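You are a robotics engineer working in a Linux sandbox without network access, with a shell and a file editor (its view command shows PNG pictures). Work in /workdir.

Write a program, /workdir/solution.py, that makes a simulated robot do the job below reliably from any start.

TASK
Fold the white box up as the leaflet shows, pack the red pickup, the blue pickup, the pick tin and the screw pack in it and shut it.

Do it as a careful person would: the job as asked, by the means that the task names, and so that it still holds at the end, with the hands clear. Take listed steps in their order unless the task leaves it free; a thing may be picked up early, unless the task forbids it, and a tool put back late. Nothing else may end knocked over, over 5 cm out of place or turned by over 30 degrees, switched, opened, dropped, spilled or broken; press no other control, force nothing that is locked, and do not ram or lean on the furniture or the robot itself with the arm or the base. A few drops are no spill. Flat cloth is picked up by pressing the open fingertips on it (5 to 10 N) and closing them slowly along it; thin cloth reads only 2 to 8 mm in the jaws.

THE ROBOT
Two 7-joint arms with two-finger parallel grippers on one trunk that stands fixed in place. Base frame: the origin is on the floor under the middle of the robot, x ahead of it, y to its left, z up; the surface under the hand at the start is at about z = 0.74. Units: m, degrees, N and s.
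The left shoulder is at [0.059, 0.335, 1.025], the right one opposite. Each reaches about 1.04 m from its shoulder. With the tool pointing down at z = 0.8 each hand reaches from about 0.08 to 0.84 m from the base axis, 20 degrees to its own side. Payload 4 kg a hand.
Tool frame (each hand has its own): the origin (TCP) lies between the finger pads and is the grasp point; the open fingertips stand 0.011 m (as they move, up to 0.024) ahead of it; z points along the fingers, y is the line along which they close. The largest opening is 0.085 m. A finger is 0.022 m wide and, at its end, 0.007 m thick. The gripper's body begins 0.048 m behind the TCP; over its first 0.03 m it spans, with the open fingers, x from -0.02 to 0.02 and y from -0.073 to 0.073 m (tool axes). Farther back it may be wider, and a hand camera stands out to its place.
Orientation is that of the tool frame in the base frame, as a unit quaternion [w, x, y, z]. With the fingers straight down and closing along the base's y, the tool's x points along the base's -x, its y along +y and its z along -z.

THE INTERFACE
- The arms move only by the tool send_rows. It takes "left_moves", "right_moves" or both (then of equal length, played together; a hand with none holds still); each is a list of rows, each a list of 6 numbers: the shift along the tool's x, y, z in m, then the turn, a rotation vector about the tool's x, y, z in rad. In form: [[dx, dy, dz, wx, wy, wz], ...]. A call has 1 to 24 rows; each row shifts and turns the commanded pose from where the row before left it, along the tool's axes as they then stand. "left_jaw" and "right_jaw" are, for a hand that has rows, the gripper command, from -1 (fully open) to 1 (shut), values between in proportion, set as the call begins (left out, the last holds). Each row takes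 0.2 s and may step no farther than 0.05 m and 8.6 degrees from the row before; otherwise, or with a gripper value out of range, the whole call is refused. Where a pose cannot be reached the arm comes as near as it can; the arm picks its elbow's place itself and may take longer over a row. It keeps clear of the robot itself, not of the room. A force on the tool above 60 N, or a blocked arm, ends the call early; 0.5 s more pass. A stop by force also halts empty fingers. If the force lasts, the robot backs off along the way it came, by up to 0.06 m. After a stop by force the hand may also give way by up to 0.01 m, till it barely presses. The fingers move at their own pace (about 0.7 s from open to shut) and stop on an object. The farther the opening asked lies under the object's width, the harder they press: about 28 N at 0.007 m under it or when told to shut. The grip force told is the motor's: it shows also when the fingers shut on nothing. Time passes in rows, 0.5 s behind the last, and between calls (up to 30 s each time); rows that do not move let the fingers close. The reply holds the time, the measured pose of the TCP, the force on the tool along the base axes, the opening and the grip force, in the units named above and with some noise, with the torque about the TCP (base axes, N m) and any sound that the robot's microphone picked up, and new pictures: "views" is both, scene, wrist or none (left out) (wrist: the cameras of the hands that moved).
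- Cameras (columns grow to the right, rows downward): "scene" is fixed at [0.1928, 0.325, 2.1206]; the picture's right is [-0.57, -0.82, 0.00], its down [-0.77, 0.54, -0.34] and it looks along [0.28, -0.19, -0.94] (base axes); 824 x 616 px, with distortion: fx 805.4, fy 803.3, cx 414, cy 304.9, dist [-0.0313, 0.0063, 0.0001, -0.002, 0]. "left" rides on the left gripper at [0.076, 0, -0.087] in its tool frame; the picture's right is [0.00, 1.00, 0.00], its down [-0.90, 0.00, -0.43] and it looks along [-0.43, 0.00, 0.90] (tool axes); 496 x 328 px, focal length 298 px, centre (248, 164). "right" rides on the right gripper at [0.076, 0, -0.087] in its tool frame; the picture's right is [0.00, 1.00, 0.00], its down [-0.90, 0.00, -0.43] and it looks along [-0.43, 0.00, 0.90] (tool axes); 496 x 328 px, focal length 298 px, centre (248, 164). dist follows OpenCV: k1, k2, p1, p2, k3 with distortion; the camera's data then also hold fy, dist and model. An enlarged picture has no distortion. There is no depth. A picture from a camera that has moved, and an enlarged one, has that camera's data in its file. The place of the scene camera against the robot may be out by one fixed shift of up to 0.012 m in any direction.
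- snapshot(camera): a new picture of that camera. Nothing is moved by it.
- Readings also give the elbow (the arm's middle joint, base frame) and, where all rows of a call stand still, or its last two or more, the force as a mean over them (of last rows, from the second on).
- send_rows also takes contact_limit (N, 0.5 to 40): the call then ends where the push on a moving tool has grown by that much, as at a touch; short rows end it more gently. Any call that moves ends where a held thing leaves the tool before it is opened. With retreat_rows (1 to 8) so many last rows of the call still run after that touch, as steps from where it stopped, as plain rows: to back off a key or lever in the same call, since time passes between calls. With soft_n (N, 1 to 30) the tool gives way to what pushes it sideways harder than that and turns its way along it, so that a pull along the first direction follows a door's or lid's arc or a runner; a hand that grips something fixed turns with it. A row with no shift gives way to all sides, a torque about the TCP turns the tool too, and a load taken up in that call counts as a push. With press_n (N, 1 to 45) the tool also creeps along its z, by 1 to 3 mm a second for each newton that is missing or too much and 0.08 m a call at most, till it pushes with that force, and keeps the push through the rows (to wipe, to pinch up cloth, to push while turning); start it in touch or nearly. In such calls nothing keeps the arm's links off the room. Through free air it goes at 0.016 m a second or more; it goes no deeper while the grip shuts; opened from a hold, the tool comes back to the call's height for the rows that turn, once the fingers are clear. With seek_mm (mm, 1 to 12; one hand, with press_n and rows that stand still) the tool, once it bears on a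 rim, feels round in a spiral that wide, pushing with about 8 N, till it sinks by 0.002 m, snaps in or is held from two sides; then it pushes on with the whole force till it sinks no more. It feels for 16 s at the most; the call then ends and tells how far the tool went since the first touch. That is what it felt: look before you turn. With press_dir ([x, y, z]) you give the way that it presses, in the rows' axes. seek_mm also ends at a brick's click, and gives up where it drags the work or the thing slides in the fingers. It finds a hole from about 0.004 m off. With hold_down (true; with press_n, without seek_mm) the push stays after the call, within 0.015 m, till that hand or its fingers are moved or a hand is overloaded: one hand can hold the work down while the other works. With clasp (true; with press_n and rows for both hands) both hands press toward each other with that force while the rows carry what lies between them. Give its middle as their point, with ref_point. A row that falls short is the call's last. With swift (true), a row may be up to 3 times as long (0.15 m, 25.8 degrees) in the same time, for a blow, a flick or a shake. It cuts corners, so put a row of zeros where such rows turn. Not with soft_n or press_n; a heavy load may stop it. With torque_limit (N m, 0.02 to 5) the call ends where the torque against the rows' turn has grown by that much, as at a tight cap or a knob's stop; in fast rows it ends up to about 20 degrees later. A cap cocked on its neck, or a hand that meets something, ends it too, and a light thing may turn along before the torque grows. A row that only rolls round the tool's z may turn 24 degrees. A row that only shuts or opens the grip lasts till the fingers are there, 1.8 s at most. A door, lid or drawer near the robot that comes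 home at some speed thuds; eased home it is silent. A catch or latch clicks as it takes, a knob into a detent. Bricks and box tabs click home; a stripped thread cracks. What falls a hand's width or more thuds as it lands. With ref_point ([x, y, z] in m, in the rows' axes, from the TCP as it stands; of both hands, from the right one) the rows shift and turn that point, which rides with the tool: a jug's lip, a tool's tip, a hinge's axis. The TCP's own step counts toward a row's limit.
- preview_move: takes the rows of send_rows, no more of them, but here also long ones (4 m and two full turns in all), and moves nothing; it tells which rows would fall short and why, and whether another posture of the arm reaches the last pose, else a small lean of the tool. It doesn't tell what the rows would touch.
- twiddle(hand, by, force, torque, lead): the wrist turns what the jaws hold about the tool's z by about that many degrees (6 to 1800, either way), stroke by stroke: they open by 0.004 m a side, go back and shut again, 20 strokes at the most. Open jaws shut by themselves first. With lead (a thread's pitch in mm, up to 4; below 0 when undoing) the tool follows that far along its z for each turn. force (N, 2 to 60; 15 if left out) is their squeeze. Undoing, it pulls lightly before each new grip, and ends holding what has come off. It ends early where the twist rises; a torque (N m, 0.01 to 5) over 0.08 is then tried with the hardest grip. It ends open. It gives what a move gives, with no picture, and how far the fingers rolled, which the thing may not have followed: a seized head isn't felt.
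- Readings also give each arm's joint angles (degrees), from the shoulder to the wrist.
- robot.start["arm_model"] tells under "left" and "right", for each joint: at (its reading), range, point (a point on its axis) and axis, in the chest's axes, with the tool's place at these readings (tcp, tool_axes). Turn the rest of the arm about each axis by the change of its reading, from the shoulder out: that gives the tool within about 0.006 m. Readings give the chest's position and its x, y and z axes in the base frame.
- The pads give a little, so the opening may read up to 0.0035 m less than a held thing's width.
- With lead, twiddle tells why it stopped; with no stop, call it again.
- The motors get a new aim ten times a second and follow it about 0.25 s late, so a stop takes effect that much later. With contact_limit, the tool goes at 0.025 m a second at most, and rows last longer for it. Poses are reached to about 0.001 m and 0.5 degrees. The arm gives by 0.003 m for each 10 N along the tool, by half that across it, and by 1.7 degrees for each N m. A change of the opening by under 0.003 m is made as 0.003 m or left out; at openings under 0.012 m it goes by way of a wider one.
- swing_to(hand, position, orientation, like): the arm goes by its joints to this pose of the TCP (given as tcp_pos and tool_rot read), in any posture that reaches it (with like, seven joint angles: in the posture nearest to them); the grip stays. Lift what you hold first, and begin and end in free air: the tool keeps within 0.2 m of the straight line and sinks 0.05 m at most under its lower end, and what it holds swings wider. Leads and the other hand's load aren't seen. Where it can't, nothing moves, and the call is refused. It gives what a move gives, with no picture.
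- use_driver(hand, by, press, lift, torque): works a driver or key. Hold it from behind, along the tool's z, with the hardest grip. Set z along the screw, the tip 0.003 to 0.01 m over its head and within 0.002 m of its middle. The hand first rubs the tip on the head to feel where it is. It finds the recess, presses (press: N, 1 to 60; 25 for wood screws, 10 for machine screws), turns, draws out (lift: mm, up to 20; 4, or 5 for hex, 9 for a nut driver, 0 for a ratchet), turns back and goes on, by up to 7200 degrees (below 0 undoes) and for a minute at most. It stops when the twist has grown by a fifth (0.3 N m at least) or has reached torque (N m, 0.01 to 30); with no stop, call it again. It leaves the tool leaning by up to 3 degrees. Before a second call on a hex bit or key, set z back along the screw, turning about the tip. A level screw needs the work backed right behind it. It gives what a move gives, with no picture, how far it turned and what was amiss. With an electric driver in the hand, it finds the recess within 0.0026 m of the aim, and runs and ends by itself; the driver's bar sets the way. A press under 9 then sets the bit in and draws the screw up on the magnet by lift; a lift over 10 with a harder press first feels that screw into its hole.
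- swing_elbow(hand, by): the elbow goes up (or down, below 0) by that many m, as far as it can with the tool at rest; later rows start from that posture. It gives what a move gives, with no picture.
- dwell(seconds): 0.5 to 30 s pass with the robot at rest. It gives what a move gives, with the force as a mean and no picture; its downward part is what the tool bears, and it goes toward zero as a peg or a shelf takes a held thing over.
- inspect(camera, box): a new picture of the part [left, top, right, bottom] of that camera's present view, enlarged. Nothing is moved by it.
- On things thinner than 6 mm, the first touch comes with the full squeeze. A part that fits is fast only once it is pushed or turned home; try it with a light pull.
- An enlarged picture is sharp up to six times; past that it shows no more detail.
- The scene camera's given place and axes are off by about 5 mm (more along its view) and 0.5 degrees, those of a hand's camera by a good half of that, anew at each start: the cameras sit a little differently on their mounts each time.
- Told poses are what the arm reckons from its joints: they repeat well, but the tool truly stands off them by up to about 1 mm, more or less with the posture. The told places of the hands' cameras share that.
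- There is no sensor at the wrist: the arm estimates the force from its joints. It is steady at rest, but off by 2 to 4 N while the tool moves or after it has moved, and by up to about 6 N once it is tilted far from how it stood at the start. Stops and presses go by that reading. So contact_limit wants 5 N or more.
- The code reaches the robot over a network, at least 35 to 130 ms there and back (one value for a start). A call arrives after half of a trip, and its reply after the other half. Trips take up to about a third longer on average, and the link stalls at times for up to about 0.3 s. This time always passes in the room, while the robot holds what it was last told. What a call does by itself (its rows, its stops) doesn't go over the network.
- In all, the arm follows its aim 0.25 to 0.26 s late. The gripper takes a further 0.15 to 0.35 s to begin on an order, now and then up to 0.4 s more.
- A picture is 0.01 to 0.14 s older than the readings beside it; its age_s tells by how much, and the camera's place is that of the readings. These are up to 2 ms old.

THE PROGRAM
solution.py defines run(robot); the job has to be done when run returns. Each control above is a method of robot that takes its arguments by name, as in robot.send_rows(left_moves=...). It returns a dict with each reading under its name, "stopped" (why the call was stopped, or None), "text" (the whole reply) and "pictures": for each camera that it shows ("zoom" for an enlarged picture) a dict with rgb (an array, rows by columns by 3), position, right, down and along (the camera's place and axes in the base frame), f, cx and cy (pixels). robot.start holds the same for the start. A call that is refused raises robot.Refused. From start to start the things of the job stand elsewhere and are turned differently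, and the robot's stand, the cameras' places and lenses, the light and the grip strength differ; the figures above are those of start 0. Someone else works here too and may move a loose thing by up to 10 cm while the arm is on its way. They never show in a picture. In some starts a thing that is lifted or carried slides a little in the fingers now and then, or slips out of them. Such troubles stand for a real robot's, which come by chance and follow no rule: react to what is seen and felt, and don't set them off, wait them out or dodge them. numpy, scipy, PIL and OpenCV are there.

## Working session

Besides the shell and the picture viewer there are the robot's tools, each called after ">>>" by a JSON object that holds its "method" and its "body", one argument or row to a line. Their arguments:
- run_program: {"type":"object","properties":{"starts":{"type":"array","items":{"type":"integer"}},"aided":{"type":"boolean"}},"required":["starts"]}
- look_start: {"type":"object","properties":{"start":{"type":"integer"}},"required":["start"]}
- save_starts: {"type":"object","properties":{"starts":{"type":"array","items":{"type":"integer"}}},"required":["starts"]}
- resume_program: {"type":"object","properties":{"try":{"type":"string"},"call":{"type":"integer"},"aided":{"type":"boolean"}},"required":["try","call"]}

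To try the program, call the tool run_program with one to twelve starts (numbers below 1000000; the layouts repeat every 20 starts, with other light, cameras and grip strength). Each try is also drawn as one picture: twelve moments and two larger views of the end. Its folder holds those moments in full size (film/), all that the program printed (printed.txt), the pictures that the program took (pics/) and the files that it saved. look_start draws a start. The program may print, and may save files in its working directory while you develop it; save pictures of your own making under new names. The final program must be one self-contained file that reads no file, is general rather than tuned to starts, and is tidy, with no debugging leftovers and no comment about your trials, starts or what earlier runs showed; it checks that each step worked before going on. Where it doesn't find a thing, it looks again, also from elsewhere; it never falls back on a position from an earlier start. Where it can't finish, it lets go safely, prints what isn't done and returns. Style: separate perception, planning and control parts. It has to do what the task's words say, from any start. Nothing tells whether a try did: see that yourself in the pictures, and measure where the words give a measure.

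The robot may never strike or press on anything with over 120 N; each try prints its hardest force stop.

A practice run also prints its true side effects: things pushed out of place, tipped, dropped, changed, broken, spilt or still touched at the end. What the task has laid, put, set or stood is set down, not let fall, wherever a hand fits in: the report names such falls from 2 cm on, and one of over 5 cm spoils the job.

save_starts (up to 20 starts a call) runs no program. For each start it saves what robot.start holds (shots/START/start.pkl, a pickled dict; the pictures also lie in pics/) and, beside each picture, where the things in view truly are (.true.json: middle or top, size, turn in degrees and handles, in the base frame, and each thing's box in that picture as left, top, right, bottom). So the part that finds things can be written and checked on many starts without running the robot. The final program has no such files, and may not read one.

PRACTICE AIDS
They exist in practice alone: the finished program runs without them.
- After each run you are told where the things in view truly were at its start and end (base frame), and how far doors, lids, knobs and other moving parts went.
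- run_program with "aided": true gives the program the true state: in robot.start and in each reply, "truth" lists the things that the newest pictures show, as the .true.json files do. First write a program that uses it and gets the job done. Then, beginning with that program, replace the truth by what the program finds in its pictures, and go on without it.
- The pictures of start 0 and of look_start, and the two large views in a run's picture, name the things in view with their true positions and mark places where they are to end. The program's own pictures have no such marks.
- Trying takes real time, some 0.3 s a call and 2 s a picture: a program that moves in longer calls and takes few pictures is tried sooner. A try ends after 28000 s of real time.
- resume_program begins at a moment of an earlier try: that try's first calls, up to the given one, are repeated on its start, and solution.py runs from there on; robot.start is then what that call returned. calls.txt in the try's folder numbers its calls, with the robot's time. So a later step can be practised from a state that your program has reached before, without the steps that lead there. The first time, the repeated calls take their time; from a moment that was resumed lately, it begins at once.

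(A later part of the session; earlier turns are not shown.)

```bash
cd /workdir; sed -n 290,310p src/p4_job.py; cat src/p3_control.py; cat mk; cat tools/ed.py; cat sm; cat ps
```

```text
        more = 1.5 + 2 * attempt
        arms.move({'right': [front_arc(z, 0, -5.5), front_arc(z, 0, 8 + more)]}, step=3)
        stages = ((5, 9), (10, 9), (15, 9), (20, 9), (25, 12), (30, 16), *[(35, 20)] * 9)
        arms.move({'right': [front_arc(z, angle, squeeze + more) for angle, squeeze in stages]}, step=4)
        arms.move({'right': [front_arc(z, 35, -10), front_finger(-195, 40, 20), front_finger(-190, 15, 35)]}, step=10)
        arms.move({'right': [front_sweep(9, 35, 95), front_sweep(9, 35)]}, step=5)
        arms.move({'right': [front_sweep(angle, np.interp(angle, (20, 100), (35, 20))) for angle in np.linspace(15, 107, 24)]}, step=7)
        arms.wait(4)
        arms.move({'right': [front_sweep(angle, 25) for angle in range(100, 49, -10)] + [front_finger(-175, 80, 25)]}, step=20)
        self.carton.angles.update(front=45, top=26, inner=5)
        self.measure('right', ('front', 'top'), (0, -60, 0), 340, height=130)

    def roll_inner_wall(self):
        arms, path = self.arms, roll_path()
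        self.hold_floor()
        arms.travel({'right': roller(-160, 80, ROLL_OPENING, 25)}, 130, {'right': ROLL_OPENING})
        arms.move({'right': [roller(-140, 76, ROLL_OPENING, 25)] + path[:3]}, step=6)
        arms.move({'right': path[3:]}, step=4)

    def pinch_front(self, stages):
        """Squeeze the inner wall against the front wall; True if it lies flat on it."""

# --------------------------------------------------------------------------------------------
# Control: moving the arms
# --------------------------------------------------------------------------------------------

class Arms:
    """Sends tool paths to the robot. Poses are given in `frame`, which is a pose on the bench."""

    MOST_ROWS = 24
    MOST_STEP = 45.0
    MOST_TURN = 8.0

    def __init__(self, robot):
        self.robot = robot
        self.reading = robot.start
        self.frame = np.eye(4)
        self.aims = {hand: tool_pose(self.reading, hand) for hand in HANDS}
        self.models = {hand: ArmModel(robot.start, hand) for hand in HANDS}
        self.clicks = 0
        self.load = None    # the grasp of the thing in the right hand

    def aim(self, hand):
        return inv(self.frame) @ self.aims[hand]

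    def tip(self, hand):
        return apply(inv(self.frame) @ tool_pose(self.reading, hand), (0, 0, TIP))

    def lag(self, hand):
        """How far the fingertip stands off its aim."""
        return self.tip(hand) - apply(self.aim(hand), (0, 0, TIP))

    def width(self, hand):
        return self.reading[f'{hand}_width'] * 1000

    def force(self, hand):
        return self.frame[:3, :3].T @ self.reading[f'{hand}_wrist_force']

    def squeeze(self, hand):
        return self.reading[f'{hand}_finger_force']

    def take(self, reading):
        self.reading = reading
        self.clicks += sum(line.count('click') for line in reading['text'].splitlines() if 'heard' in line)

    def wait(self, seconds):
        self.take(self.robot.dwell(seconds=seconds))

    def grip(self, hand, opening):
        self.move({hand: [self.aim(hand)] * 2}, openings={hand: opening})

    def nudge(self, hand, x=0, y=0, z=0, **options):
        return self.move({hand: shift(x, y, z) @ self.aim(hand)}, **options)

    def withdraw(self, hand, distance):
        self.move({hand: backed_off(self.aim(hand), distance)}, step=20)

    def move(self, paths, step=40, openings=None, touch=None):
        """Follow a pose or a list of poses with each hand named. True if it ended at a touch of `touch` N."""
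        paths = {hand: [self.frame @ frame for frame in np.reshape(path, (-1, 4, 4))] for hand, path in paths.items()}
        rows = self._rows(paths, step)
        if not self._hands_clear(rows, openings or {}):
            raise Trouble('the hands would run into each other')
        return self._play(rows, openings or {}, touch)

    def travel(self, goals, height, openings=None, by_joints=False):
        """Go to these poses through the air, one hand after the other, with the fingertips at `height` or above."""
        openings = openings or {}
        paths = {hand: transit(hand, self.aims[hand], self.frame @ goal, height) for hand, goal in goals.items()}
        for order in (list(paths), list(paths)[::-1]):
            plan = {hand: [self.aims[hand]] * (len(paths[hand]) * place) + paths[hand] for place, hand in enumerate(order)}
            if self._hands_clear(self._rows(plan, self.MOST_STEP), openings, 10):
                break
        else:
            raise Trouble("the hands are in each other's way")
        for hand in order:
            jaws = {hand: openings[hand]} if hand in openings else {}
            path = paths[hand]
            if by_joints or hand == 'left':
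                if norm(path[0][:3, 3] - self.aims[hand][:3, 3]) > 1:
                    self._play(self._rows({hand: path[:1]}, self.MOST_STEP), {}, None)
                self._swing(hand, path[1:-1])
                path = path[-1:]
            self._play(self._rows({hand: path}, self.MOST_STEP), jaws, None)

    def wound_up(self, hand):
        joints = self.reading[f'{hand}_joint angles']
        return abs(joints[4]) > MOST_FOREARM_ROLL + 15 or abs(joints[6]) > 172

    def unwind(self, hand, goal):
        """Swing to a pose in the posture from which the wrist can make all the job's turns."""
        self._swing_to(hand, goal, self.models[hand].upright_posture(goal, HOME_POSTURE))

    def _swing(self, hand, path):
        """Go by the joints with the elbow up. Left to themselves, elbows stray outward and wrists turn over."""
        way, swing = difference(self.aims[hand], path[-1])
        stride = 1 if norm(way) > 300 or norm(swing) > 1.7 else 2 if norm(way) > 150 or norm(swing) > 0.6 else 4
        joints = np.array(self.reading[f'{hand}_joint angles'])
        for index, frame in enumerate(path, 1):
            joints = self.models[hand].upright_posture(frame, joints)
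            if index % stride == 0:
                self._swing_to(hand, frame, joints)

    def _swing_to(self, hand, frame, joints):
        x, y, z, w = Rotation.from_matrix(frame[:3, :3]).as_quat()
        self.take(self.robot.swing_to(hand=hand, position=((frame[:3, 3] + (0, 0, BENCH_HEIGHT)) / 1000).tolist(),
                                      orientation=[w, x, y, z], like=joints.tolist()))
        if self.reading['stopped']:
            self._resume_from_stop({}, 0)
            raise Trouble(f"the arm was stopped ({self.reading['stopped']})")
        self.aims[hand] = frame

    def _rows(self, paths, step):
        """Both hands' paths cut into equally many short steps, beginning with their present aims."""
        rows = {hand: [self.aims[hand]] for hand in paths}
        for index in range(max(map(len, paths.values()))):
            legs = {hand: (rows[hand][-1], path[min(index, len(path) - 1)]) for hand, path in paths.items()}
            count = max(max(norm(way) / step, np.degrees(norm(swing)) / self.MOST_TURN)
                        for way, swing in (difference(*leg) for leg in legs.values()))
            count = max(1, int(np.ceil(count - 1e-6)))
            for hand, leg in legs.items():
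                rows[hand] += [blend(*leg, (k + 1) / count) for k in range(count)]
        return rows

    def _hands_clear(self, rows, openings, margin=-3):
        count = len(next(iter(rows.values())))
        gaps = []
        for index in sorted({0, *range(count - 1, 0, -max(1, count // 16))}):
            state = [(rows[hand][index] if hand in rows else tool_pose(self.reading, hand),
                      openings.get(hand, self.width(hand))) for hand in HANDS]
            gaps.append(hand_gap(*state[0], *state[1]))
        return min(gaps) >= min(margin, gaps[0] - 3, max(gaps[-1], 0) - 3)

    def _play(self, rows, openings, touch):
        count = len(next(iter(rows.values()))) - 1
        done = 0
        while done < count:
            last = min(count, done + self.MOST_ROWS)
            call = {f'{hand}_jaw': float(np.clip(1 - 2 * opening / FULL_OPENING, -1, 1)) for hand, opening in openings.items()}
            for hand, frames in rows.items():
                frames = [self.aims[hand]] + frames[done + 1:last + 1]
                call[f'{hand}_moves'] = [np.concatenate(difference(a, b)) * (1e-3, 1e-3, 1e-3, 1, 1, 1)
                                         for a, b in zip(frames, frames[1:])]
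                call[f'{hand}_moves'] = np.array(call[f'{hand}_moves']).tolist()
            if touch:
                call['contact_limit'] = touch
            self.take(self.robot.send_rows(**call))
            reason = self.reading['stopped']
            if not reason:
                self.aims.update({hand: frames[last] for hand, frames in rows.items()})
                self._check_tracking(rows)
                done = last
                continue
            number = re.search(r'row (\d+)', reason)
            done = min(last, done + int(number.group(1))) if number else last
            self._resume_from_stop(rows, done)
            if 'held thing' in reason:
                if self.load:
                    raise Slip(f'the {self.load.item.name} has slipped out')
                rest = {hand: frames[min(done + 1, count):] for hand, frames in rows.items()}
                return self._play(self._rows(rest, self.MOST_STEP), openings, touch)
            if touch and 'changed' in reason:
                return True
            raise Trouble(f'the arm was stopped ({reason})')
        return False

    def _resume_from_stop(self, rows, row):
        """A stop takes both hands' aims back to about where the hands are."""
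        for hand in HANDS:
            here = tool_pose(self.reading, hand)
            if hand in rows:
                start, end = rows[hand][row - 1:row + 1]
                way = end[:3, 3] - start[:3, 3]
                if norm(way) > 0.1:
                    here = blend(start, end, (here[:3, 3] - start[:3, 3]) @ way / (way @ way))
            self.aims[hand] = here

    def _check_tracking(self, hands):
        for hand in hands:
            way, swing = difference(self.aims[hand], tool_pose(self.reading, hand))
            give = 1 + norm(self.force(hand)) / 40
            if norm(way) > 28 * give or np.degrees(norm(swing)) > 7 * give:
                self.aims[hand] = tool_pose(self.reading, hand)
                raise Trouble(f'the {hand} hand cannot follow its path')

    def touch_down(self, hand, depth):
        """Lower the fingertips till they touch something; their height then, or None."""
        return self.tip(hand)[2] if self.nudge(hand, z=-depth, step=2, touch=6) else None

    def press_down(self, hand, contact, force):
        """Push on what the fingers touch at the pose `contact`; the push stays till the hand is moved."""
        depth = force / 4.5
        for _ in range(2):
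            self.move({hand: shift(z=-depth) @ contact}, step=4)
            depth = np.clip(depth * force / max(self.force(hand)[2], 6), 3, 24)
        self.move({hand: shift(z=-depth) @ contact}, step=4)

    def lift_off(self, hand):
        """Take a hand that presses on the box's floor off it."""
        if self.tip(hand)[2] < 20:
            self.nudge(hand, z=45, step=10)
            self.aims[hand] = tool_pose(self.reading, hand)

#!/usr/bin/env python3
"""mk [truth] [last=N] [from=RUN:STEP] [at=RUN:CALL exp=FILE] [final]"""
import sys,glob,pickle,zlib,base64,py_compile,os
os.chdir('/workdir'); a=dict((x.split('=')+[1])[:2] for x in sys.argv[1:])
s=''.join(open(f).read() for f in sorted(glob.glob('src/p*.py')))
def rundir(r):
    r,_,k=r.partition('.'); return sorted(glob.glob(f'runs/{r}_start{k or "*"}'))[0]
if 'final' not in a:
    first,res,n0=0,'None',0
    if 'from' in a or 'at' in a:
        r,first=a.get('from',a.get('at')).split(':'); d=rundir(r)
        if 'at' in a:
            n0=int(first); first,dyn=pickle.load(open(f'{d}/calls.pkl','rb'))[n0]; _,st=pickle.load(open(f'{d}/state{first}.pkl','rb')); st=st[:2]+pickle.loads(dyn)
        else: n0,st=pickle.load(open(f'{d}/state{first}.pkl','rb'))
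        print('resume',os.path.basename(d),'call',n0)
        res=f"__import__('pickle').loads(__import__('zlib').decompress(__import__('base64').b64decode({base64.b64encode(zlib.compress(pickle.dumps(st)))!r})))"
    s+=f"\nTRUTH={'truth' in a}; FIRST={first}; LAST={a.get('last',99)}; N0={n0}; EXPERIMENT=None\nRESUME={res}\n"+open('src/aid.py').read()
    if 'exp' in a: s+='\n'+open(a['exp']).read()+'\nEXPERIMENT=experiment\n'
open('solution.py','w').write(s); py_compile.compile('solution.py',doraise=True)
import os
os.chdir('/workdir')
M,V,P,C,J,A=[f'src/{x}.py' for x in('p0_models','p1_perception','p2_planning','p3_control','p4_job','aid')]
def sub(p,a,b,n=1):
    s=open(p).read(); assert s.count(a)>=1,(p,a); assert n is None or s.count(a)==n,(p,a,s.count(a)); open(p,'w').write(s.replace(a,b))
def cut(p,a,b,new):
    s=open(p).read(); i=s.index(a); j=s.index(b,i); open(p,'w').write(s[:i]+new+s[j:])
#!/bin/bash
# sm RUN [regex]: summary of all starts of a run
for d in $(ls -d /workdir/runs/$1_* | sort -V); do echo "== $(basename $d)"; grep -E "${2:-FAIL|END|Error}" $d/log.txt | sed -E 's/ s[0-9]+ J[-0-9,]+//g; s/ E0\.[0-9]+//g; s/  +/ /g' | cut -c1-${3:-220}; done
#!/bin/bash
# short log
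/workdir/pr ${1:-last} "${2:-.}" 400 | sed -E 's/ s[0-9]+ J[-0-9,]+//g; s/ E0\.[0-9]+//g; s/experiment:[0-9]+ //; s/\.[0-9]([] ])/\1/g; s/  +/ /g' | cut -c1-${3:-150}
```

```bash
cd /workdir; cat src/p2_planning.py
```

```text
# --------------------------------------------------------------------------------------------
# Planning: where the box and the things go
# --------------------------------------------------------------------------------------------

SHOULDERS = {'left': np.array([59.0, 335.0, 285.0]), 'right': np.array([59.0, -335.0, 285.0])}
LEAST_STRETCH, MOST_STRETCH = 262.0, 718.0
MOST_FOREARM_ROLL = 100.0
HOME_POSTURE = np.array([15.0, 15.0, 0.0, 85.0, 0.0, 80.0, 160.0])


def stretch(hand, frame):
    """The distance from the shoulder to the wrist with the tool at this pose."""
    return norm(apply(frame, (0, 0, -WRIST)) - SHOULDERS[hand])


def strain(hand, frame):
    """By how much a pose lies outside the arm's easy reach."""
    distance = stretch(hand, frame)
    return max(0, distance - MOST_STRETCH, LEAST_STRETCH - distance)


class ArmModel:
    """The joints of one arm, in the bench frame."""

    def __init__(self, start, hand):
        model = start['arm_model'][hand]
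        chest = pose(np.transpose(start['chest axes']), np.array(start['chest position']) * 1000 - (0, 0, BENCH_HEIGHT))
        self.points = apply(chest, np.array(model['point']) * 1000)
        self.axes = np.array(model['axis']) @ chest[:3, :3].T
        self.rest = np.array(model['at'])
        self.limits = np.array(model['range']).T + [[4], [-4]]
        self.tool = chest @ pose(np.transpose(model['tool_axes']), np.array(model['tcp']) * 1000)

    def tool_at(self, joints):
        frame = np.eye(4)
        for point, axis, angle in zip(self.points, self.axes, joints - self.rest):
            frame = frame @ turn(point, axis, angle)
        return frame @ self.tool

    def upright_posture(self, goal, joints):
        """Joint angles near these that reach the goal with the elbow straight up and the forearm not turned over."""
        def errors(trial):
            way, swing = difference(goal, self.tool_at(trial))
            return np.r_[way, 300 * swing, 0.1 * trial[2], 0.5 * max(0, abs(trial[4]) - MOST_FOREARM_ROLL)]

        return least_squares(errors, np.clip(joints, *self.limits + [[1], [-1]]), bounds=self.limits, max_nfev=40).x


def clearance(points, blocks):
    """The least distance from the points to the blocks; below 0 a point lies inside."""
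    outside = np.maximum(blocks[:, :, 0] - points[:, None], points[:, None] - blocks[:, :, 1])
    return np.where(outside.max(2) > 0, norm(np.maximum(outside, 0), axis=2), outside.max(2)).min(initial=50)


def hand_gap(first, first_opening, second, second_opening):
    """The least distance between the two grippers, up to 50."""
    if norm(apply(first, (0, 0, -160)) - apply(second, (0, 0, -160))) > 420:
        return 50.0
    return min(clearance(apply(inv(second) @ first, gripper_skin(first_opening)), gripper_blocks(second_opening)),
               clearance(apply(inv(first) @ second, gripper_skin(second_opening)), gripper_blocks(first_opening)))


def patch(x0, x1, y0, y1):
    return np.array([(x0, y0), (x1, y0), (x1, y1), (x0, y1)], float)


BLANK_RIM = rim([panel.outline for panel in PANELS.values()])
FINGER_LANES = rim([patch(130, 174, -25, 25), patch(-174, -130, -25, 25), patch(-16, 16, -210, -170)])
TRAY_RIM = rim([patch(-88, 88, -78, 78)])
LID_RIM = rim([PANELS[name].outline for name in ('back', 'near_wing', 'far_wing', 'flap')])


def slide_path(start, end, pivot=(0, 60, 0), steps=6):
    """Poses of the box as it slides over the bench, turning about `pivot`."""
    swing = wrapped(yaw_of(end) - yaw_of(start))
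    path = []
    for share in np.linspace(0, 1, steps + 1):
        rotation = rz(yaw_of(start) + share * swing)
        point = (1 - share) * apply(start, pivot) + share * apply(end, pivot)
        path.append(pose(rotation, point - rotation @ pivot))
    return path


def item_distance(item):
    return BENCH.distance(BENCH.drawn([item.footprint()]))


def swept_by_blank(start, site):
    return np.concatenate([apply(frame, BLANK_RIM) for frame in slide_path(start, site)[1:]] + [apply(site, FINGER_LANES)])


def choose_folding_site(bench, blank, items):
    """Where to fold the tray, square to the robot, and which things lie in the way to it."""
    distances = {name: item_distance(item) for name, item in items.items()}
    farthest = [side_sweep(-1, 0, [147])[0], roll_pinch(*ROLL_PINCHES[2]), roll_path()[-1]]
    options = []
    for x in np.arange(bench.front + 150, bench.front + 230, 8):
        for y in blank[1, 3] + np.arange(-120, 61, 10):
            site = level_pose(x, y, 0)
            swept = swept_by_blank(blank, site)
            room = BENCH.at(bench.room, swept)
            leeway = np.minimum(BENCH.at(bench.room, apply(blank, BLANK_RIM)), 8)
            slid, lanes = room[:-len(FINGER_LANES)].reshape(-1, len(BLANK_RIM)), room[-len(FINGER_LANES):]
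            in_way = [name for name in items if BENCH.at(distances[name], swept).min() < 9]
            cost = (0.4 * norm(site[:2, 3] - blank[:2, 3]) + 60 * len(in_way)
                    + 30 * np.maximum(leeway - slid, 0).max() + 8 * max(0, 16 - lanes.min())
                    + 20 * sum(strain('right', site @ frame) for frame in farthest)
                    + 5 * max(0, y + 430 - bench.wall) + 1.5 * max(0, y - 215) + 0.5 * max(0, 420 - x))
            options.append((cost, site, in_way))
    return min(options, key=lambda option: option[0])[1:]


def choose_packing_site(bench, tray, items):
    """Where the finished tray slides to, so that both hands have room and reach for the rest."""
    distances = [item_distance(item) for item in items.values()]
    far_room = rim([patch(0, 165, -80, 300)])
    extremes = {
        'left': [scoop_pose('near_wing', 70, 0), folded('near_wing', back=86, near_wing=50) @ pinch_pose('near_wing'),
                 ear_finger('near_back_ear', 90, 0, attitude(180, 20, 60)), lid_clasp(156, 95), lid_clasp(131, 100), lid_clasp(116, 112)],
        'right': [tool((*kind.place[:2], 70), attitude()) for kind in ITEMS.values()] + [wing_finger(116, 114), tucker(155, 50)],
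    }
    options = []
    for x in tray[0, 3] + np.arange(-80, 81, 10):
        for y in tray[1, 3] + np.arange(-140, 1, 10):
            site = level_pose(x, y, 0)
            walls, lid = apply(site, TRAY_RIM), apply(site, LID_RIM)
            cost = (0.2 * norm(site[:2, 3] - tray[:2, 3]) + 0.3 * abs(x - 470) + 0.3 * max(0, y - 120)
                    + 10 * max(0, bench.front + 94 - x) + 3 * max(0, y + 490 - bench.wall)
                    + 5 * max(0, 30 - BENCH.at(bench.room, walls).min())
                    + 10 * max(0, 12 - BENCH.at(bench.room, lid).min())
                    + 3 * max(0, 10 - BENCH.at(bench.headroom, apply(site, far_room)).min())
                    + sum(6 * max(0, 42 - BENCH.at(d, walls).min()) + 10 * max(0, 12 - BENCH.at(d, lid).min()) for d in distances)
                    + 15 * sum(max(strain(hand, site @ frame) for frame in extremes[hand]) for hand in HANDS))
            options.append((cost, site))
    return min(options, key=lambda option: option[0])[1]


def choose_parking(bench, grasp, items, keep_clear):
    """A free spot for a held thing, near where it was, where the right hand can take it again upright."""
    item = grasp.item
    taken = BENCH.distance(BENCH.drawn(map(convex_outline, keep_clear)))
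    room = np.min([bench.room, taken - 15, *(item_distance(other) for other in items.values() if other.name != item.name)], 0)
    outline, fingers = rim([item.outline()]), rim([patch(-14, 14, -item.width / 2 - 22, item.width / 2 + 22)])
    reach = norm(BENCH.points - SHOULDERS['right'][:2], axis=2)
    usable = (reach > 300) & (reach < 680) & (BENCH.points[..., 0] > bench.front + 50) & (room > 28)
    options = []
    for spot in BENCH.points[::3, ::3][usable[::3, ::3]]:
        for swing in (0, -30, 30, -60, 60, -90, 90):
            frame = level_pose(*spot, yaw_of(item.frame) + swing)
            points, target = apply(frame, outline), holding_pose(grasp, frame)
            cost = (0.2 * norm(spot - item.middle[:2]) + 0.15 * abs(swing) + 8 * max(0, 22 - BENCH.at(room, points).min())
                    + 8 * max(0, 12 - BENCH.at(room, apply(frame, fingers)).min())
                    + 2 * max(0, 70 - BENCH.at(bench.headroom, points).min())
                    + 10 * strain('right', shift(z=40) @ target) + wrist_cost(target))
            options.append((cost, frame))
    if not options:
        raise Trouble(f'there is no free spot for the {item.name}')
    return min(options, key=lambda option: option[0])[1]


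PANEL_POINTS = {name: np.r_[raised(BLANK_GRID.points[::9, ::9][PANEL_MAPS[name][::9, ::9]]), rim([panel.outline], 8)]
                + (0, 0, HALF_CARD) for name, panel in PANELS.items()}


class Obstacles:
    """What the right hand must keep off as it goes for one thing."""

    def __init__(self, bench, carton, others, left_hand):
        self.bench = bench
        points = [apply(place, PANEL_POINTS[name]) for name, place in carton.places().items()]
        points += [apply(item.frame, rim([item.outline(), item.outline() / 2], 8) + (0, 0, item.height)) for item in others]
        points = np.concatenate(points)
        self.points = points[points[:, 2] > 8]
        columns = [self.points * (1, 1, share) for share in (1, 0.7, 0.4)]
        self.solid = np.concatenate([*columns, apply(left_hand, gripper_skin(FULL_OPENING))])

    def gap(self, frame, opening):
        """The distance from the gripper, with the space between its fingers, to all whose shape is known."""
        blocks = gripper_blocks(opening)
        blocks[0, 1, 0] = blocks[1, 1, 0]
        return min(clearance(apply(inv(frame), self.solid), blocks), apply(frame, gripper_skin(opening))[:, 2].min())

    def room(self, frame, opening):
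        """The same with the bench's clutter, which is known less well and so counts as a little nearer."""
        skin = apply(frame, gripper_skin(opening, 10))
        return min(self.gap(frame, opening), *(BENCH.at(distance, skin[skin[:, 2] < height]).min(initial=50) - 4
                                               for distance, height in ((self.bench.room, 40), (self.bench.headroom, 280))))

    def way_out(self, item):
        """The short shift that gives the fingers most room beside a thing and runs it into nothing."""
        body = np.array([[(-item.length, item.length), (-item.width, item.width), (0, 2 * item.height)]]) / 2

        def merit(way):
            moved = item.at(shift(*way) @ item.frame)
            gap = self.gap(grasp_pose(Grasp(moved, 0, 0, item.width + 12)), item.width + 12)
            return min(gap, 4) + 2 * min(clearance(apply(inv(moved.frame), self.solid), body), 0) - 0.05 * norm(way)

        return max((distance * way for distance in (14, 22, 30) for way in COMPASS.T), key=merit)


def viewpoints(point, obstacles):
    """Four poses of the right hand that show a point unhidden, from sides as different as reach and room allow."""
    options = []
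    for spin, tilt, distance in product(range(0, -181, -30), range(-24, 49, 12), (270, 340)):
        frame = look_pose(point, distance, spin, tilt)
        ray = unit(apply(frame, CAMERA_PLACE) - point)
        beside_ray = norm(np.cross(obstacles.points - point, ray), axis=1).min(initial=50)
        cost = (0.1 * distance + 2 * strain('right', frame) + wrist_cost(frame) + 2 * max(0, 24 - beside_ray)
                + 3 * max(0, 40 - obstacles.room(frame, FULL_OPENING)))
        options.append((cost, ray[:2], frame))
    wishes = 0.42 * np.array([(cosd(azimuth), sind(azimuth)) for azimuth in (180, -90, 0, 90)])
    return [min(options, key=lambda option: option[0] + 100 * norm(option[1] - wish))[2] for wish in wishes]


Grasp = namedtuple('Grasp', 'item pitch roll opening')
GRASP_HEIGHT = 6.0


def grasp_pose(grasp):
    rotation = ry(grasp.pitch) @ rx(grasp.roll) @ DOWN
    lowest = HALF_FINGER * abs(rotation[2, 0]) + (grasp.opening / 2 + 7) * abs(rotation[2, 1])
    return grasp.item.frame @ tool((0, 0, GRASP_HEIGHT + lowest), rotation, grasp.item.width)


def holding_pose(grasp, frame):
    """The tool's pose with the held thing at `frame`. Once gripped, the thing lies square between the pads."""
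    return grasp_pose(grasp._replace(item=grasp.item.at(frame), roll=0))


def choose_grasp(item, obstacles):
    """How the right hand takes a thing across its width. The tool is square to it unless reach or room forbid."""
    turns = range(0, 360, 30) if item.kind.round else (0, 180)
    options = []
    for flip, spin in product((0, 180), turns):
        turned = item.at(item.frame @ turn((0, 0, item.height / 2), (1, 0, 0), flip) @ pose(rz(spin)))
        for pitch, roll, play in product(range(-48, 49, 12), range(-12, 13, 6), (22, 12, 8)):
            grasp = Grasp(turned, pitch, roll, item.width + play)
            target = grasp_pose(grasp)
            if target[2, 2] < -cosd(60):
                options.append((40 * bool(pitch or roll) + abs(pitch) + 5 * abs(roll) + 1.5 * (22 - play) + wrist_cost(target)
                                + 20 * strain('right', shift(z=35) @ target), grasp))
    best_cost, best = np.inf, None
    for cost, grasp in sorted(options, key=lambda option: option[0]):
        if cost < best_cost:
            cost += 20 * max(0, 3 - obstacles.room(grasp_pose(grasp), grasp.opening))
        if cost < best_cost:
            best_cost, best = cost, grasp
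    return best


def place_in_box(name, box):
    return box @ shift(z=2 * HALF_CARD) @ level_pose(*ITEMS[name].place)


def misplacement(item, box):
    """How far a thing stands out of its place in the box, to any side or upward."""
    here, there = (apply(inv(box), thing.corners()) for thing in (item, item.at(place_in_box(item.name, box))))
    return max(*(here.max(0) - there.max(0)), *(there.min(0) - here.min(0))[:2])


def lies_in_box(item, box):
    return (np.abs(apply(inv(box), item.corners())) < (SIDE_HINGE + 2, BACK_HINGE + 2, SIDE_HEIGHT)).all()


def wrist_cost(target):
    """How much to avoid a pose because it winds the right wrist up."""
    spin = spin_of('right', target)
    return 5 * max(0, 35 - abs(wrapped(spin - bearing('right', target)))) + 0.03 * abs(wrapped(spin + 60))


def bearing(hand, frame):
    """The direction from the shoulder to the wrist; with this spin the last joint is at its limit."""
    x, y, _ = apply(frame, (0, 0, -WRIST)) - SHOULDERS[hand]
    return np.degrees(np.arctan2(y, x))


# --------------------------------------------------------------------------------------------
# Planning: tool paths
# --------------------------------------------------------------------------------------------

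def blend(start, end, share):
    """A pose between two others, with the fingertip on a straight line."""
    rotation = start[:3, :3] @ Rotation.from_rotvec(difference(start, end)[1] * share).as_matrix()
    return tool((1 - share) * apply(start, (0, 0, TIP)) + share * apply(end, (0, 0, TIP)), rotation)


def spin_of(hand, frame):
    """The tool's spin in the bench frame, counted so that the last joint never passes its limit."""
    axis = np.cross(frame[:3, 2], (0, 0, -1))
    upright = frame[:3, :3]
    if norm(axis) > 1e-6:
        upright = rot(axis, np.degrees(np.arctan2(norm(axis), -frame[2, 2]))) @ upright
    spin = np.degrees(np.arctan2(-upright[1, 0], -upright[0, 0]))
    return (spin + 30) % 360 - 30 if hand == 'left' else (spin - bearing(hand, frame)) % 360 - 360 + bearing(hand, frame)


def transit(hand, start, goal, height):
    """Up till the fingertip is at `height`, across, and down to the goal; in the bench frame."""
    tips = [apply(frame, (0, 0, TIP))[2] for frame in (start, goal)]
    height = max(height, min(tips))
    above_start, above_goal = (shift(z=max(0, height - z)) @ frame for z, frame in zip(tips, (start, goal)))
    spin = spin_of(hand, goal) - spin_of(hand, start)
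    unspun = above_goal @ pose(rz(spin))
    across = [blend(above_start, unspun, share) @ pose(rz(-spin * share)) for share in (0.25, 0.5, 0.75, 1)]
    return [above_start, *across, goal]


def look_pose(target, distance, spin, tilt=0):
    """The tool's pose with its camera aimed at `target`, `tilt` off the vertical."""
    camera = rz(spin) @ ry(-tilt)
    rotation = camera @ ry(CAMERA_PITCH) @ DOWN
    return pose(rotation, np.asarray(target, float) + camera @ (0, 0, distance) - rotation @ CAMERA_PLACE)


def backed_off(frame, distance):
    return frame @ shift(z=-distance)


def finger_reach(rotation, direction):
    """How far the end of the shut fingers stands out from their tip along a direction."""
    corners = [(x, y * half, -back) for x in (-HALF_FINGER, HALF_FINGER) for y in (-1, 1)
               for half, back in ((7, 0), (11.5, 5), (11.5, 20))]
    return (np.array(corners) @ rotation.T @ direction).max()


HOLD_ATTITUDE = {'left': attitude(90, 40, 90), 'right': attitude(-90, 40, -90)}
HOLD_HEIGHT = 9.5


def hold_pose(hand, spot, above=0):
    """Shut fingers that lean to their own side and touch the box's floor."""
    return tool((*spot, HOLD_HEIGHT + above), HOLD_ATTITUDE[hand])


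DRAGGERS = {'left': ((0, 250, 0), attitude(90, 8, -150)), 'right': ((0, -100, 0), HOLD_ATTITUDE['right'])}


def drag_pose(hand, blank, above):
    """Shut fingers over one end of the flat blank, in the bench frame."""
    spot, rotation = DRAGGERS[hand]
    return tool(apply(blank, spot) + (0, 0, 2 * HALF_CARD + finger_reach(rotation, (0, 0, -1)) + above), rotation)


SIDE_EDGE = SIDE_HINGE + SIDE_HEIGHT + HALF_FINGER - 1


def side_finger(sign, x, z):
    return tool((sign * x, 0, z), attitude())


def side_arc(sign, edge, z, angle, squeeze):
    """The finger, pressed `squeeze` into the flat side's edge, lifts it by friction."""
    radius = SIDE_HEIGHT - squeeze
    return side_finger(sign, edge - SIDE_HEIGHT + radius * cosd(angle), z + radius * sind(angle))


def side_sweep(sign, z, angles):
    """The finger gets under the raised side and sweeps it over, well past upright."""
    path = []
    for angle in angles:
        x = SIDE_HINGE + HALF_CARD * sind(angle) + HALF_FINGER
        if angle < 90:
            x += SIDE_HEIGHT * cosd(angle) - np.interp(angle, (15, 40, 80), (10, 8, 0))
            height = max(z + 2, HALF_CARD + SIDE_HEIGHT * sind(angle) - 13)
        else:
            x += 36 * cosd(angle)
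            height = HALF_CARD + 36 * sind(angle) - HALF_CARD * cosd(angle)
        path.append(side_finger(sign, x, height))
    return path


def ear_finger(name, side_angle, angle, rotation, gap=0):
    """The fingertip on the outer face of an ear that stands at `angle`."""
    end, part, _ = name.split('_')
    frame = folded(name, **{f'{end}_side': side_angle, name: angle})
    way = 1 if part == 'back' else -1
    inward = frame[:3, 2]
    point = apply(frame, (ENDS[end] * (SIDE_HINGE + 27), way * (EAR_HINGE + 40), HALF_CARD))
    return tool(point - inward * (HALF_CARD + gap + finger_reach(rotation, inward)), rotation)


def front_arc(z, angle, squeeze):
    """The upright finger on the edge of the inner wall, at an angle about the front wall's hinge."""
    radius = FRONT_HINGE - INNER_EDGE - squeeze
    return tool((0, FRONT_HINGE - HALF_FINGER - radius * cosd(angle), z + radius * sind(angle)), attitude(-90))


def front_finger(y, z, lean):
    """The leading corner of a finger that leans away from the box."""
    return tool((0, y, z), attitude(-90, lean, -90), offset=(HALF_FINGER, 0))


def front_sweep(angle, lean, radius=83):
    return front_finger(FRONT_HINGE - radius * cosd(angle), HALF_CARD + radius * sind(angle), lean)


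def roller(y, z, opening, lean=0):
    """The end of the inner finger of the open gripper."""
    return tool((-40, y, z), attitude(0, lean, -90), opening, (0, opening / 2 + 3.5), 3.5)


ROLL_OPENING = 46
ROLL_STAGES = (   # angles of the front wall, its top and the inner wall; the finger's place on the inner wall; its lean
    (48, 24, 3, 39, 25), (60, 30, 5, 39, 25), (72, 34, 6, 39, 20), (80, 38, 8, 39, 15), (88, 40, 8, 39, 10),
    (88, 55, 12, 39, 5), (88, 70, 14, 38, 0), (88, 80, 14, 37, 0), (88, 85, 22, 36, 0), (88, 85, 34, 36, 0),
    (88, 85, 46, 35, 0))


def roll_path():
    """One finger raises the front wall and rolls the inner wall over the ears."""
    path = []
    for front, top, inner, along, lean in ROLL_STAGES:
        _, y, z = apply(folded('inner', front=front, top=top, inner=inner), (0, INNER_HINGE - along, HALF_CARD - 5))
        path.append(roller(y - 1.5, z, ROLL_OPENING, lean))
    return path


ROLL_PINCHES = (   # opening, height and lean; as the hand rights itself, the inner finger lifts the tabs over the floor
    (36, 26, -4), (28, 22, -8), (22, 20, -12), (18, 22, -9), (14, 24, -6), (0, 25, -3), (0, 25, 0))


def roll_pinch(opening, z, lean):
    """The fingers on both faces of the doubled front wall."""
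    opening = max(opening, 12)
    return roller(FRONT_HINGE + opening + 0.4 * lean, z, opening, lean)


def ridge_presser(y, z):
    """The end of the left hand's shut fingers on top of the doubled wall, beside the right hand."""
    return tool((66, y, z), attitude(90, 30, 90))


TRAY_GRIP = tool((-SIDE_HINGE, -6, 23), attitude(-90, 41, -90))
SCOOP_OPENING = 50
PINCHES = {   # where the left hand pinches each of the lid's flaps from its top edge: x, y, depth, skew
    'near_wing': (-107, 251.5, 20, 10), 'far_wing': (107, 251.5, 20, -10), 'flap': (45, FLAP_EDGE, 24, 0)}


def pinch_pose(name, share=1.0):
    """The pinch in the frame of the flat blank, with that share of its skew."""
    x, y, depth, skew = PINCHES[name]
    return tool((x, y, HALF_CARD), rz(skew * share) @ rx(90), depth=depth)


def tray_tilt(back, tilt):
    """The tray tipped on its front edge to lift a flat lid off the bench; it sinks back as the lid rises."""
    return turn((0, FRONT_HINGE - HALF_CARD, 0), (1, 0, 0), tilt * np.clip((50 - back) / 35, 0, 1))


def scoop_pose(name, back, tilt, gap=0):
    """The open left hand with its rear finger behind the top edge of the lid."""
    x, y, depth, _ = PINCHES[name]
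    edge = apply(tray_tilt(back, tilt) @ folded('back', back=back), (x, y, HALF_CARD))
    rotation = rx(max(back, 70)) @ pinch_pose(name, np.clip(back / 70, 0, 1))[:3, :3]
    return tool(edge + (0, gap, 0), rotation, offset=(0, -SCOOP_OPENING / 2), depth=depth)


def lid_frame(swing):
    """The lid, swung by so much from lying flat: first with the back wall, then on its own hinge."""
    return folded('lid', back=min(swing, 90), lid=max(swing - 90, 0))


LID_OPENING = 75


def lid_raiser(swing, gap=0):
    """The left hand's near finger behind the top edge of the lid."""
    if swing <= 90:
        point = apply(lid_frame(swing), (47, FLAP_HINGE + HALF_CARD, 0)) + (0, gap, -15)
    else:
        point = apply(lid_frame(swing), (47, 254, 0))
    return tool(point, attitude(270), LID_OPENING, (-HALF_FINGER, -LID_OPENING / 2))


def lid_clasp(swing, x):
    """The left hand with one finger on the lid and the other on the far wing, at `x`."""
    on_lid = apply(lid_frame(swing), (0, 252, 0))
    span = apply(lid_frame(swing), (0, 234, 29.5)) - on_lid
    span[0] = np.sqrt(LID_OPENING ** 2 - span @ span)
    on_lid[0] = x - span[0]
    across = unit(span)
    ahead = unit(across * across[2] - (0, 0, 1))
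    return tool(on_lid, np.c_[np.cross(across, ahead), across, ahead], LID_OPENING, (-HALF_FINGER, -LID_OPENING / 2))


def wing_finger(swing, x):
    """The right hand's fingertip on the near wing, at `-x`."""
    return tool(apply(lid_frame(swing), (-x, 228, 26.5)), ry(-12) @ attitude(0, 25, -90), offset=(-HALF_FINGER, 0))


def front_stop(y, z=22):
    return tool((0, y, z), attitude(-90, 30, -90), offset=(HALF_FINGER, 0))


def back_stop(y, z=25):
    return tool((0, y, z), attitude(270, 15, 90), offset=(-HALF_FINGER, 0))


def on_flap(angle):
    """A point on the outer face of the tuck flap, in the frame of the flat lid."""
    return apply(folded('flap', flap=angle), (0, FLAP_HINGE + 23, 0))


TUCK_ANGLE = 113
TUCK_SPAN = on_flap(TUCK_ANGLE) - (0, FLAP_HINGE - 30, 0)
TUCK_OPENING = norm(TUCK_SPAN)


def tucker(swing, flap):
    """The right hand astride the flap's fold: one finger bends the flap in, the other lies on the lid."""
    across = unit(TUCK_SPAN)
    ahead = np.cross((-1, 0, 0), across)
    way = np.sign(ahead[2])
    rotation = np.c_[(-1, 0, 0), way * across, way * ahead]
    return lid_frame(swing) @ tool(on_flap(flap), rotation, TUCK_OPENING, (0, way * TUCK_OPENING / 2))


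def lid_presser(swing, gap=0):
    return tool(apply(lid_frame(swing), (0, 252, -gap)), attitude(-90, 20, -90), offset=(-HALF_FINGER, 0))
```

```bash
cd /workdir; cat src/aid.py; ./ps 088.52 "lift_side|fold_side" 200 | head -40
```

```text
# ---------------- development overlay ----------------
import pickle, builtins, sys, traceback, time, copy
np.set_printoptions(suppress=True, linewidth=220, precision=1)
def log(*a):
    with open('log.txt','a') as f: builtins.print(*a,file=f)
TN={'near_side':'left side','far_side':'right side','near_front_ear':'left front ear','far_front_ear':'right front ear','near_back_ear':'left back ear','far_back_ear':'right back ear',
    'front':'front wall','top':'wall top','inner':'inner wall','back':'back wall','lid':'lid','flap':'lid flap','near_wing':'left lid wing','far_wing':'right lid wing'}
SHORT=dict(zip(TN,'ns fs nfe ffe nbe fbe fr top in bk lid fl nw fw'.split()))
fmt=lambda v:'['+' '.join(f'{x:.1f}' for x in v)+']'
fm0=lambda v:'['+' '.join(f'{x:.0f}' for x in v)+']'
CALLS={}
plain=lambda d:{n:(i.frame,i.size) for n,i in d.items()}
class Spy:
    def __init__(s,robot): s.robot=robot; s.start=robot.start; s.Refused=robot.Refused; s.truth={}; s.fresh={}; s.n=N0; s.note(robot.start)
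    def note(s,r):
        if r.get('truth'): s.fresh={t['name']:t for t in r['truth']}; s.truth.update(s.fresh)
    def __getattr__(s,name):
        f=getattr(s.robot,name)
        def call(**k):
            j=s.job
            if j.carton: CALLS[s.n]=(s.step,pickle.dumps((j.carton.__dict__,plain(j.items),j.arms.frame,j.arms.aims)))
            r=f(**k); s.n+=1; s.note(r); return r
        return call
    def angles(s): return {k:s.fresh['white box '+v]['now'] for k,v in TN.items() if 'white box '+v in s.fresh}
    def frame(s):
        b=s.truth['white box']; A=[(0,0)]; B=[b['centre'][:2]]; ang={k:s.truth['white box '+v]['now'] for k,v in TN.items() if 'white box '+v in s.truth}
        for k,v in TN.items():
            t=s.fresh.get('white box '+v)
            if t and 'white box' in s.fresh and (k in('near_side','far_side','front','back') or (k in('lid','flap') and abs(ang.get('back',90))<2)): A.append(PANELS[k].pivot[:2]); B.append(t['pivot'][:2])
        A=np.array(A,float); B=np.array(B)*1000; a=A-A.mean(0); c=B-B.mean(0)
        yaw=b['yaw'] if len(A)<3 else np.clip(np.degrees(np.arctan2((a[:,0]*c[:,1]-a[:,1]*c[:,0]).sum(),(a*c).sum())),b['yaw']-.5,b['yaw']+.5)
        return level_pose(*(B.mean(0)-rz(yaw)[:2,:2]@A.mean(0)),yaw)
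def caller():
    f=sys._getframe()
    while f and f.f_code.co_name!='experiment' and not (isinstance(f.f_locals.get('self'),Job) and f.f_code.co_name not in('view','look','measure','hold_floor','peer')): f=f.f_back
    return f'{f.f_code.co_name}:{f.f_lineno}' if f else ''
_play=Arms._play
def play(s,rows,openings,touch):
    try: return _play(s,rows,openings,touch)
    finally:
        r=s.reading; out=[]
        for h in rows:
            e=s.tip(h)-apply(s.aim(h),(0,0,TIP)); q=r[h+'_joint angles']
            out.append(f"{h[0]} {fmt(s.tip(h))} e{fm0(e)} F{fm0(s.force(h))} w{s.width(h):.0f}"+(f" g{s.squeeze(h):.0f}" if s.squeeze(h)>3 and s.width(h)>1 else '')+f" s{stretch(h,s.aims[h]):.0f} J{q[2]:.0f},{q[4]:.0f},{q[5]:.0f},{q[6]:.0f}"+(f" E{r['left_elbow'][1]:.2f}" if h=='left' else ''))
        if 'right_elbow' in r:
            seg=[np.linspace(np.array(r[h+'_elbow'])*1000-(0,0,BENCH_HEIGHT),apply(tool_pose(r,h),(0,0,-WRIST)),20) for h in HANDS]
            d=norm(seg[0][:,None]-seg[1],axis=2).min()
            if d<230: out.append(f'ARMS{d:.0f}')
        ang=s.robot.angles() if hasattr(s.robot,'angles') else {}
        old=getattr(s,'ang',{}); ch={k:v for k,v in ang.items() if abs(v-old.get(k,0))>2.5}; s.ang={**old,**ch}
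        log(s.robot.n,caller(),' | '.join(out),'STOP '+re.sub(r'stopped in|the force on the tool','',r['stopped'])[:70] if r['stopped'] else '',*[l[:60] for l in r['text'].split('\n') if 'heard' in l],*[f'{SHORT[k]}={v:.0f}' for k,v in ch.items()])
Arms._play=play
_sw=Arms._swing
def sw(s,hand,path):
    t=s.reading['time_s']; _sw(s,hand,path); r=s.reading
    if VERBOSE: log(s.robot.n,'swing',fm0(r[hand+'_joint angles']),f"E{r['left_elbow'][1]:.2f} {r['time_s']-t:.1f}s")
Arms._swing=sw; VERBOSE=False
_hg=hand_gap; GAPS=[]
def hand_gap(*a): GAPS.append(_hg(*a)); return GAPS[-1]
_hc=Arms._hands_clear
def hc(s,*a):
    GAPS.clear(); r=_hc(s,*a)
    if len(a)<3 and (not r or min(GAPS)<3): log('  GAP',caller(),r,fm0(GAPS))
    return r
Arms._hands_clear=hc
_view=Job.view; RECORD=[]
def view(s,hand):
    v=_view(s,hand); v.tag=f'{s.robot.n:03d}_{caller().split(":")[0]}'; v.hand=hand; v.truth=s.robot.fresh
    v.reading={k:x for k,x in s.arms.reading.items() if k not in('pictures','truth')}
    pic=dict(v.picture); pic['rgb']=cv2.imencode('.png',pic['rgb'])[1]
    ok='white box' in s.robot.fresh
    with open('views.pkl','ab') as f: pickle.dump(dict(tag=v.tag,hand=hand,picture=pic,reading=v.reading,truth=v.truth,frame=s.robot.frame() if ok else None,angles=s.robot.angles(),
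        guess=None if s.carton is None else (s.carton.frame,dict(s.carton.angles)),mount=s.cameras[hand].mount,wood=s.cameras[hand].wood),f)
    return v
Job.view=view
def state(s): return ' '.join(f'{SHORT[k]}={v:.0f}' for k,v in s.items() if abs(v)>2.5)
def pstr(F): return fmt([*F[:2,3],yaw_of(F)])
_fit=Job.fit
def fit(s,views,hinges):
    before=s.carton.frame; known='white box' in s.robot.fresh
    with open('fits.txt','a') as f: builtins.print(views[0].tag,*hinges,file=f)
    if not TRUTH:
        r=_fit(s,views,hinges)
        log('  FIT',views[0].tag,'moved',pstr(inv(before)@s.carton.frame),' '.join(f'{SHORT[k]}={s.carton.angles[k]:.0f}' for k in hinges),*(['err',pstr(inv(s.robot.frame())@s.carton.frame),'true',state(s.robot.angles())] if known else []))
        return r
    if known: s.carton.frame=s.robot.frame()
    s.carton.angles.update(s.robot.angles())
    log('  FIT',views[0].tag,pstr(s.carton.frame),'moved',pstr(inv(before)@s.carton.frame),state(s.carton.angles)); return True
Job.fit=fit
if TRUTH:
    def calibrate(s,views): s.carton.frame=s.robot.frame()
    Job.calibrate=calibrate
else:
    _cal=Job.calibrate
    def calibrate(s,views):
        _cal(s,views)
        if 'white box' in s.robot.truth: log('  CAL err',pstr(inv(s.robot.frame())@s.carton.frame),*[fmt(c.mount) for c in s.cameras.values()])
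    Job.calibrate=calibrate
for _n in('choose_folding_site','choose_packing_site','choose_parking'):
    def _w(f=globals()[_n],n=_n):
        def g(*a):
            r=f(*a); log('  PLAN',n,*((pstr(r[0]),r[1],'from',pstr(a[1]),'front',a[0].front,'wall',a[0].wall) if isinstance(r,tuple) else (pstr(r),))); return r
        return g
    globals()[_n]=_w()
_mis=misplacement
def misplacement(i,b):
    r=_mis(i,b); log('  PLACED',i.name,f'{r:.1f}',pstr(inv(place_in_box(i.name,b))@i.frame)); return r
def istr(i): return 'NONE' if i is None else f'{fm0(i.middle)} yaw{yaw_of(i.frame):.0f} up{fm0(100*i.frame[:3,2])} {i.size}'
_fi=fit_item
def fit_item(views,name,near,c):
    i=_fi(views,name,near,c); t=views[-1].truth.get(name)
    log('  LOCATE',views[0].tag,name,istr(i),*(['TRUE',fm0(np.array(t['centre'])*1000-(0,0,740)),t.get('yaw'),t.get('tilt',''),fm0(np.array(t['size'])*1000)] if t else [])); return i
_pick=Job.pick; _cg=choose_grasp; LASTG=[]
def choose_grasp(i,o):
    g=_cg(i,o); LASTG[:]=[f'pitch{g.pitch} roll{g.roll} open{g.opening} yaw{yaw_of(g.item.frame):.0f} room{o.room(grasp_pose(g),g.opening):.1f} gap{o.gap(grasp_pose(g),g.opening):.1f}']; return g
def pick(s,name,k):
    r=_pick(s,name,k); log('  PICK',name,r,*LASTG); return r
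Job.pick=pick
def print(*a): builtins.print(*a); log('SAY',*a,[(f.name,f.lineno) for f in traceback.extract_tb(sys.exc_info()[2])][1:-1] if sys.exc_info()[2] else '')
def run(robot):
    if RESUME: robot.start['pictures']={h:{'rgb':np.full((9,9,3),99,np.uint8)} for h in HANDS}
    spy=Spy(robot); job=Job(spy); spy.job=job; t0=time.time()
    if RESUME:
        job.cameras,job.bench,job.carton,job.items,job.arms.frame,job.arms.aims=RESUME
        job.items={n:Item(n,*v) if isinstance(v,tuple) else Item(n,v) for n,v in job.items.items()}
        job.cameras={h:Camera.__new__(Camera) for h in HANDS}
        for h in HANDS: job.cameras[h].__dict__=RESUME[0][h]
        job.bench=Bench.__new__(Bench); job.bench.__dict__=RESUME[1]; job.carton=Carton(None); job.carton.__dict__=RESUME[2]
    else:
        pickle.dump({k:v for k,v in robot.start.items() if k!='pictures'}|{'pictures':{h:robot.start['pictures'][h] for h in HANDS}},open('start.pkl','wb'))
    for i,st in enumerate(job.steps()):
        name=st.name; step=lambda:job.perform(st)
        if i<FIRST or i>LAST: continue
        spy.step=i
        if EXPERIMENT and i==FIRST: step=lambda:EXPERIMENT(job)
        log('STEP',i,name,'call',spy.n,f't={job.arms.reading["time_s"]:.0f} real={time.time()-t0:.0f}')
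        if job.bench: pickle.dump((spy.n,({h:c.__dict__ for h,c in job.cameras.items()},job.bench.__dict__,job.carton.__dict__,plain(job.items),job.arms.frame,job.arms.aims)),open(f'state{i}.pkl','wb'))
        try: step()
        except Exception as e:
            log('FAIL',i,repr(e)[:300],[(f.name,f.lineno) for f in traceback.extract_tb(e.__traceback__)][1:-1]); builtins.print('FAIL',i,repr(e)[:200])
            if not isinstance(e,Trouble): log(traceback.format_exc()[-900:])
            break
    else: builtins.print('DONE')
    if job.carton: CALLS[spy.n]=(spy.step,pickle.dumps((job.carton.__dict__,plain(job.items),job.arms.frame,job.arms.aims)))
    pickle.dump(CALLS,open('calls.pkl','wb'))
    log('END call',spy.n,f't={job.arms.reading["time_s"]:.0f} real={time.time()-t0:.0f}',state(spy.angles()))
61 fold_side:1740 l [37 12 17] e[-0 0 0] F[2 1 -2] w0 
62 fold_side:1740 r [-151 -0 7] e[0 -1 -1] F[-1 2 1] w0 
63 fold_side:1741 r [-152 0 -0] e[-0 0 0] F[-1 -1 3] w0 STOP row 6 (right hand): changed by as much as was asked; the commanded p
64 fold_side:1743 l [37 11 9] e[-0 -0 8] F[-1 4 15] w0 
65 fold_side:1743 l [37 11 9] e[-0 -0 19] F[-6 8 37] w0 
66 fold_side:1743 l [37 11 9] e[-0 -0 18] F[-5 8 37] w0 
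67 lift_side:1759 r [-143 -0 -0] e[-11 -1 0] F[-15 -2 4] w0 | l [38 11 9] e[5 -0 18] F[2 6 34] w0 
68 lift_side:1762 r [-135 -1 24] e[-13 -1 0] F[-16 -4 4] w0 ns=30
69 lift_side:1764 r [-150 -0 1] e[-0 -0 -0] F[1 0 1] w0 | l [39 11 9] e[2 -0 19] F[-2 6 35] w0 ns=11
70 fold_side:1746 r [-132 -0 22] e[-7 -0 -1] F[-8 -1 -0] w0 ns=37
71 fold_side:1747 r [-69 0 26] e[-1 1 4] F[-3 -0 7] w0 ns=135
73 fold_side:1749 r [-118 -0 70] e[-0 -0 0] F[-0 0 -0] w0 ns=79
74 fold_side:1750 l [38 12 36] e[0 0 0] F[1 3 -2] w0 
75 fold_side:1752 r [-34 -150 110] e[0 -0 0] F[0 2 1] w0 
76 fold_side:1752 l [37 11 109] e[-1 -0 -0] F[2 2 -1] w0 
79 fold_side:1752 l [-20 40 237] e[0 0 0] F[2 1 -1] w85 
 FIT 081_fold_side moved [2 -0 -0] ns=78 fs=-1 err [-1 -0 -0] true ns=79
86 fold_side:1740 l [151 0 7] e[-0 0 -0] F[2 2 0] w0 
87 fold_side:1740 r [-38 -12 17] e[-0 -0 0] F[-1 1 2] w0 
88 fold_side:1741 l [151 -0 -0] e[-0 -0 0] F[2 3 2] w0 STOP row 7 (left hand): changed by as much as was asked; the commanded po
89 fold_side:1743 r [-37 -11 9] e[0 0 8] F[-2 -3 17] w0 
90 fold_side:1743 r [-37 -11 9] e[0 0 17] F[-3 -7 32] w0 
91 fold_side:1743 r [-37 -11 9] e[0 0 18] F[-4 -8 36] w0 
92 lift_side:1759 l [145 3 7] e[17 3 7] F[26 4 -1] w0 | r [-38 -10 9] e[-8 1 19] F[-13 -10 40] w0 fs=8
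93 lift_side:1762 l [134 3 32] e[14 3 11] F[19 6 6] w0 fs=41
94 lift_side:1764 l [151 -0 2] e[1 -0 0] F[2 1 0] w0 | r [-39 -10 9] e[-1 2 19] F[-5 -6 36] w0 fs=18
95 fold_side:1746 l [129 -0 24] e[4 -0 2] F[7 3 -1] w0 fs=51
 GAP fold_side:1747 True [40 37 35 31 26 23 20 16 14 12 7 2 -2]
96 fold_side:1747 l [72 -0 27] e[4 -0 5] F[7 2 5] w0 fs=136
 GAP fold_side:1749 True [-2 5 11 13 15 20 27 34 37 40 43 43]
98 fold_side:1749 l [117 0 70] e[-0 0 0] F[1 1 -1] w0 fs=80
99 fold_side:1750 r [-38 -11 35] e[-0 0 0] F[1 3 -2] w0 
100 fold_side:1752 l [118 0 109] e[0 0 -0] F[2 2 -1] w0 
105 fold_side:1752 l [-21 40 237] e[-0 0 -0] F[3 1 -2] w85 
106 fold_side:1752 r [-34 -150 109] e[1 -0 -1] F[1 2 0] w0 
 FIT 108_fold_side moved [-1 1 0] ns=78 fs=79 err [-1 -0 -0] true ns=79 fs=80
```

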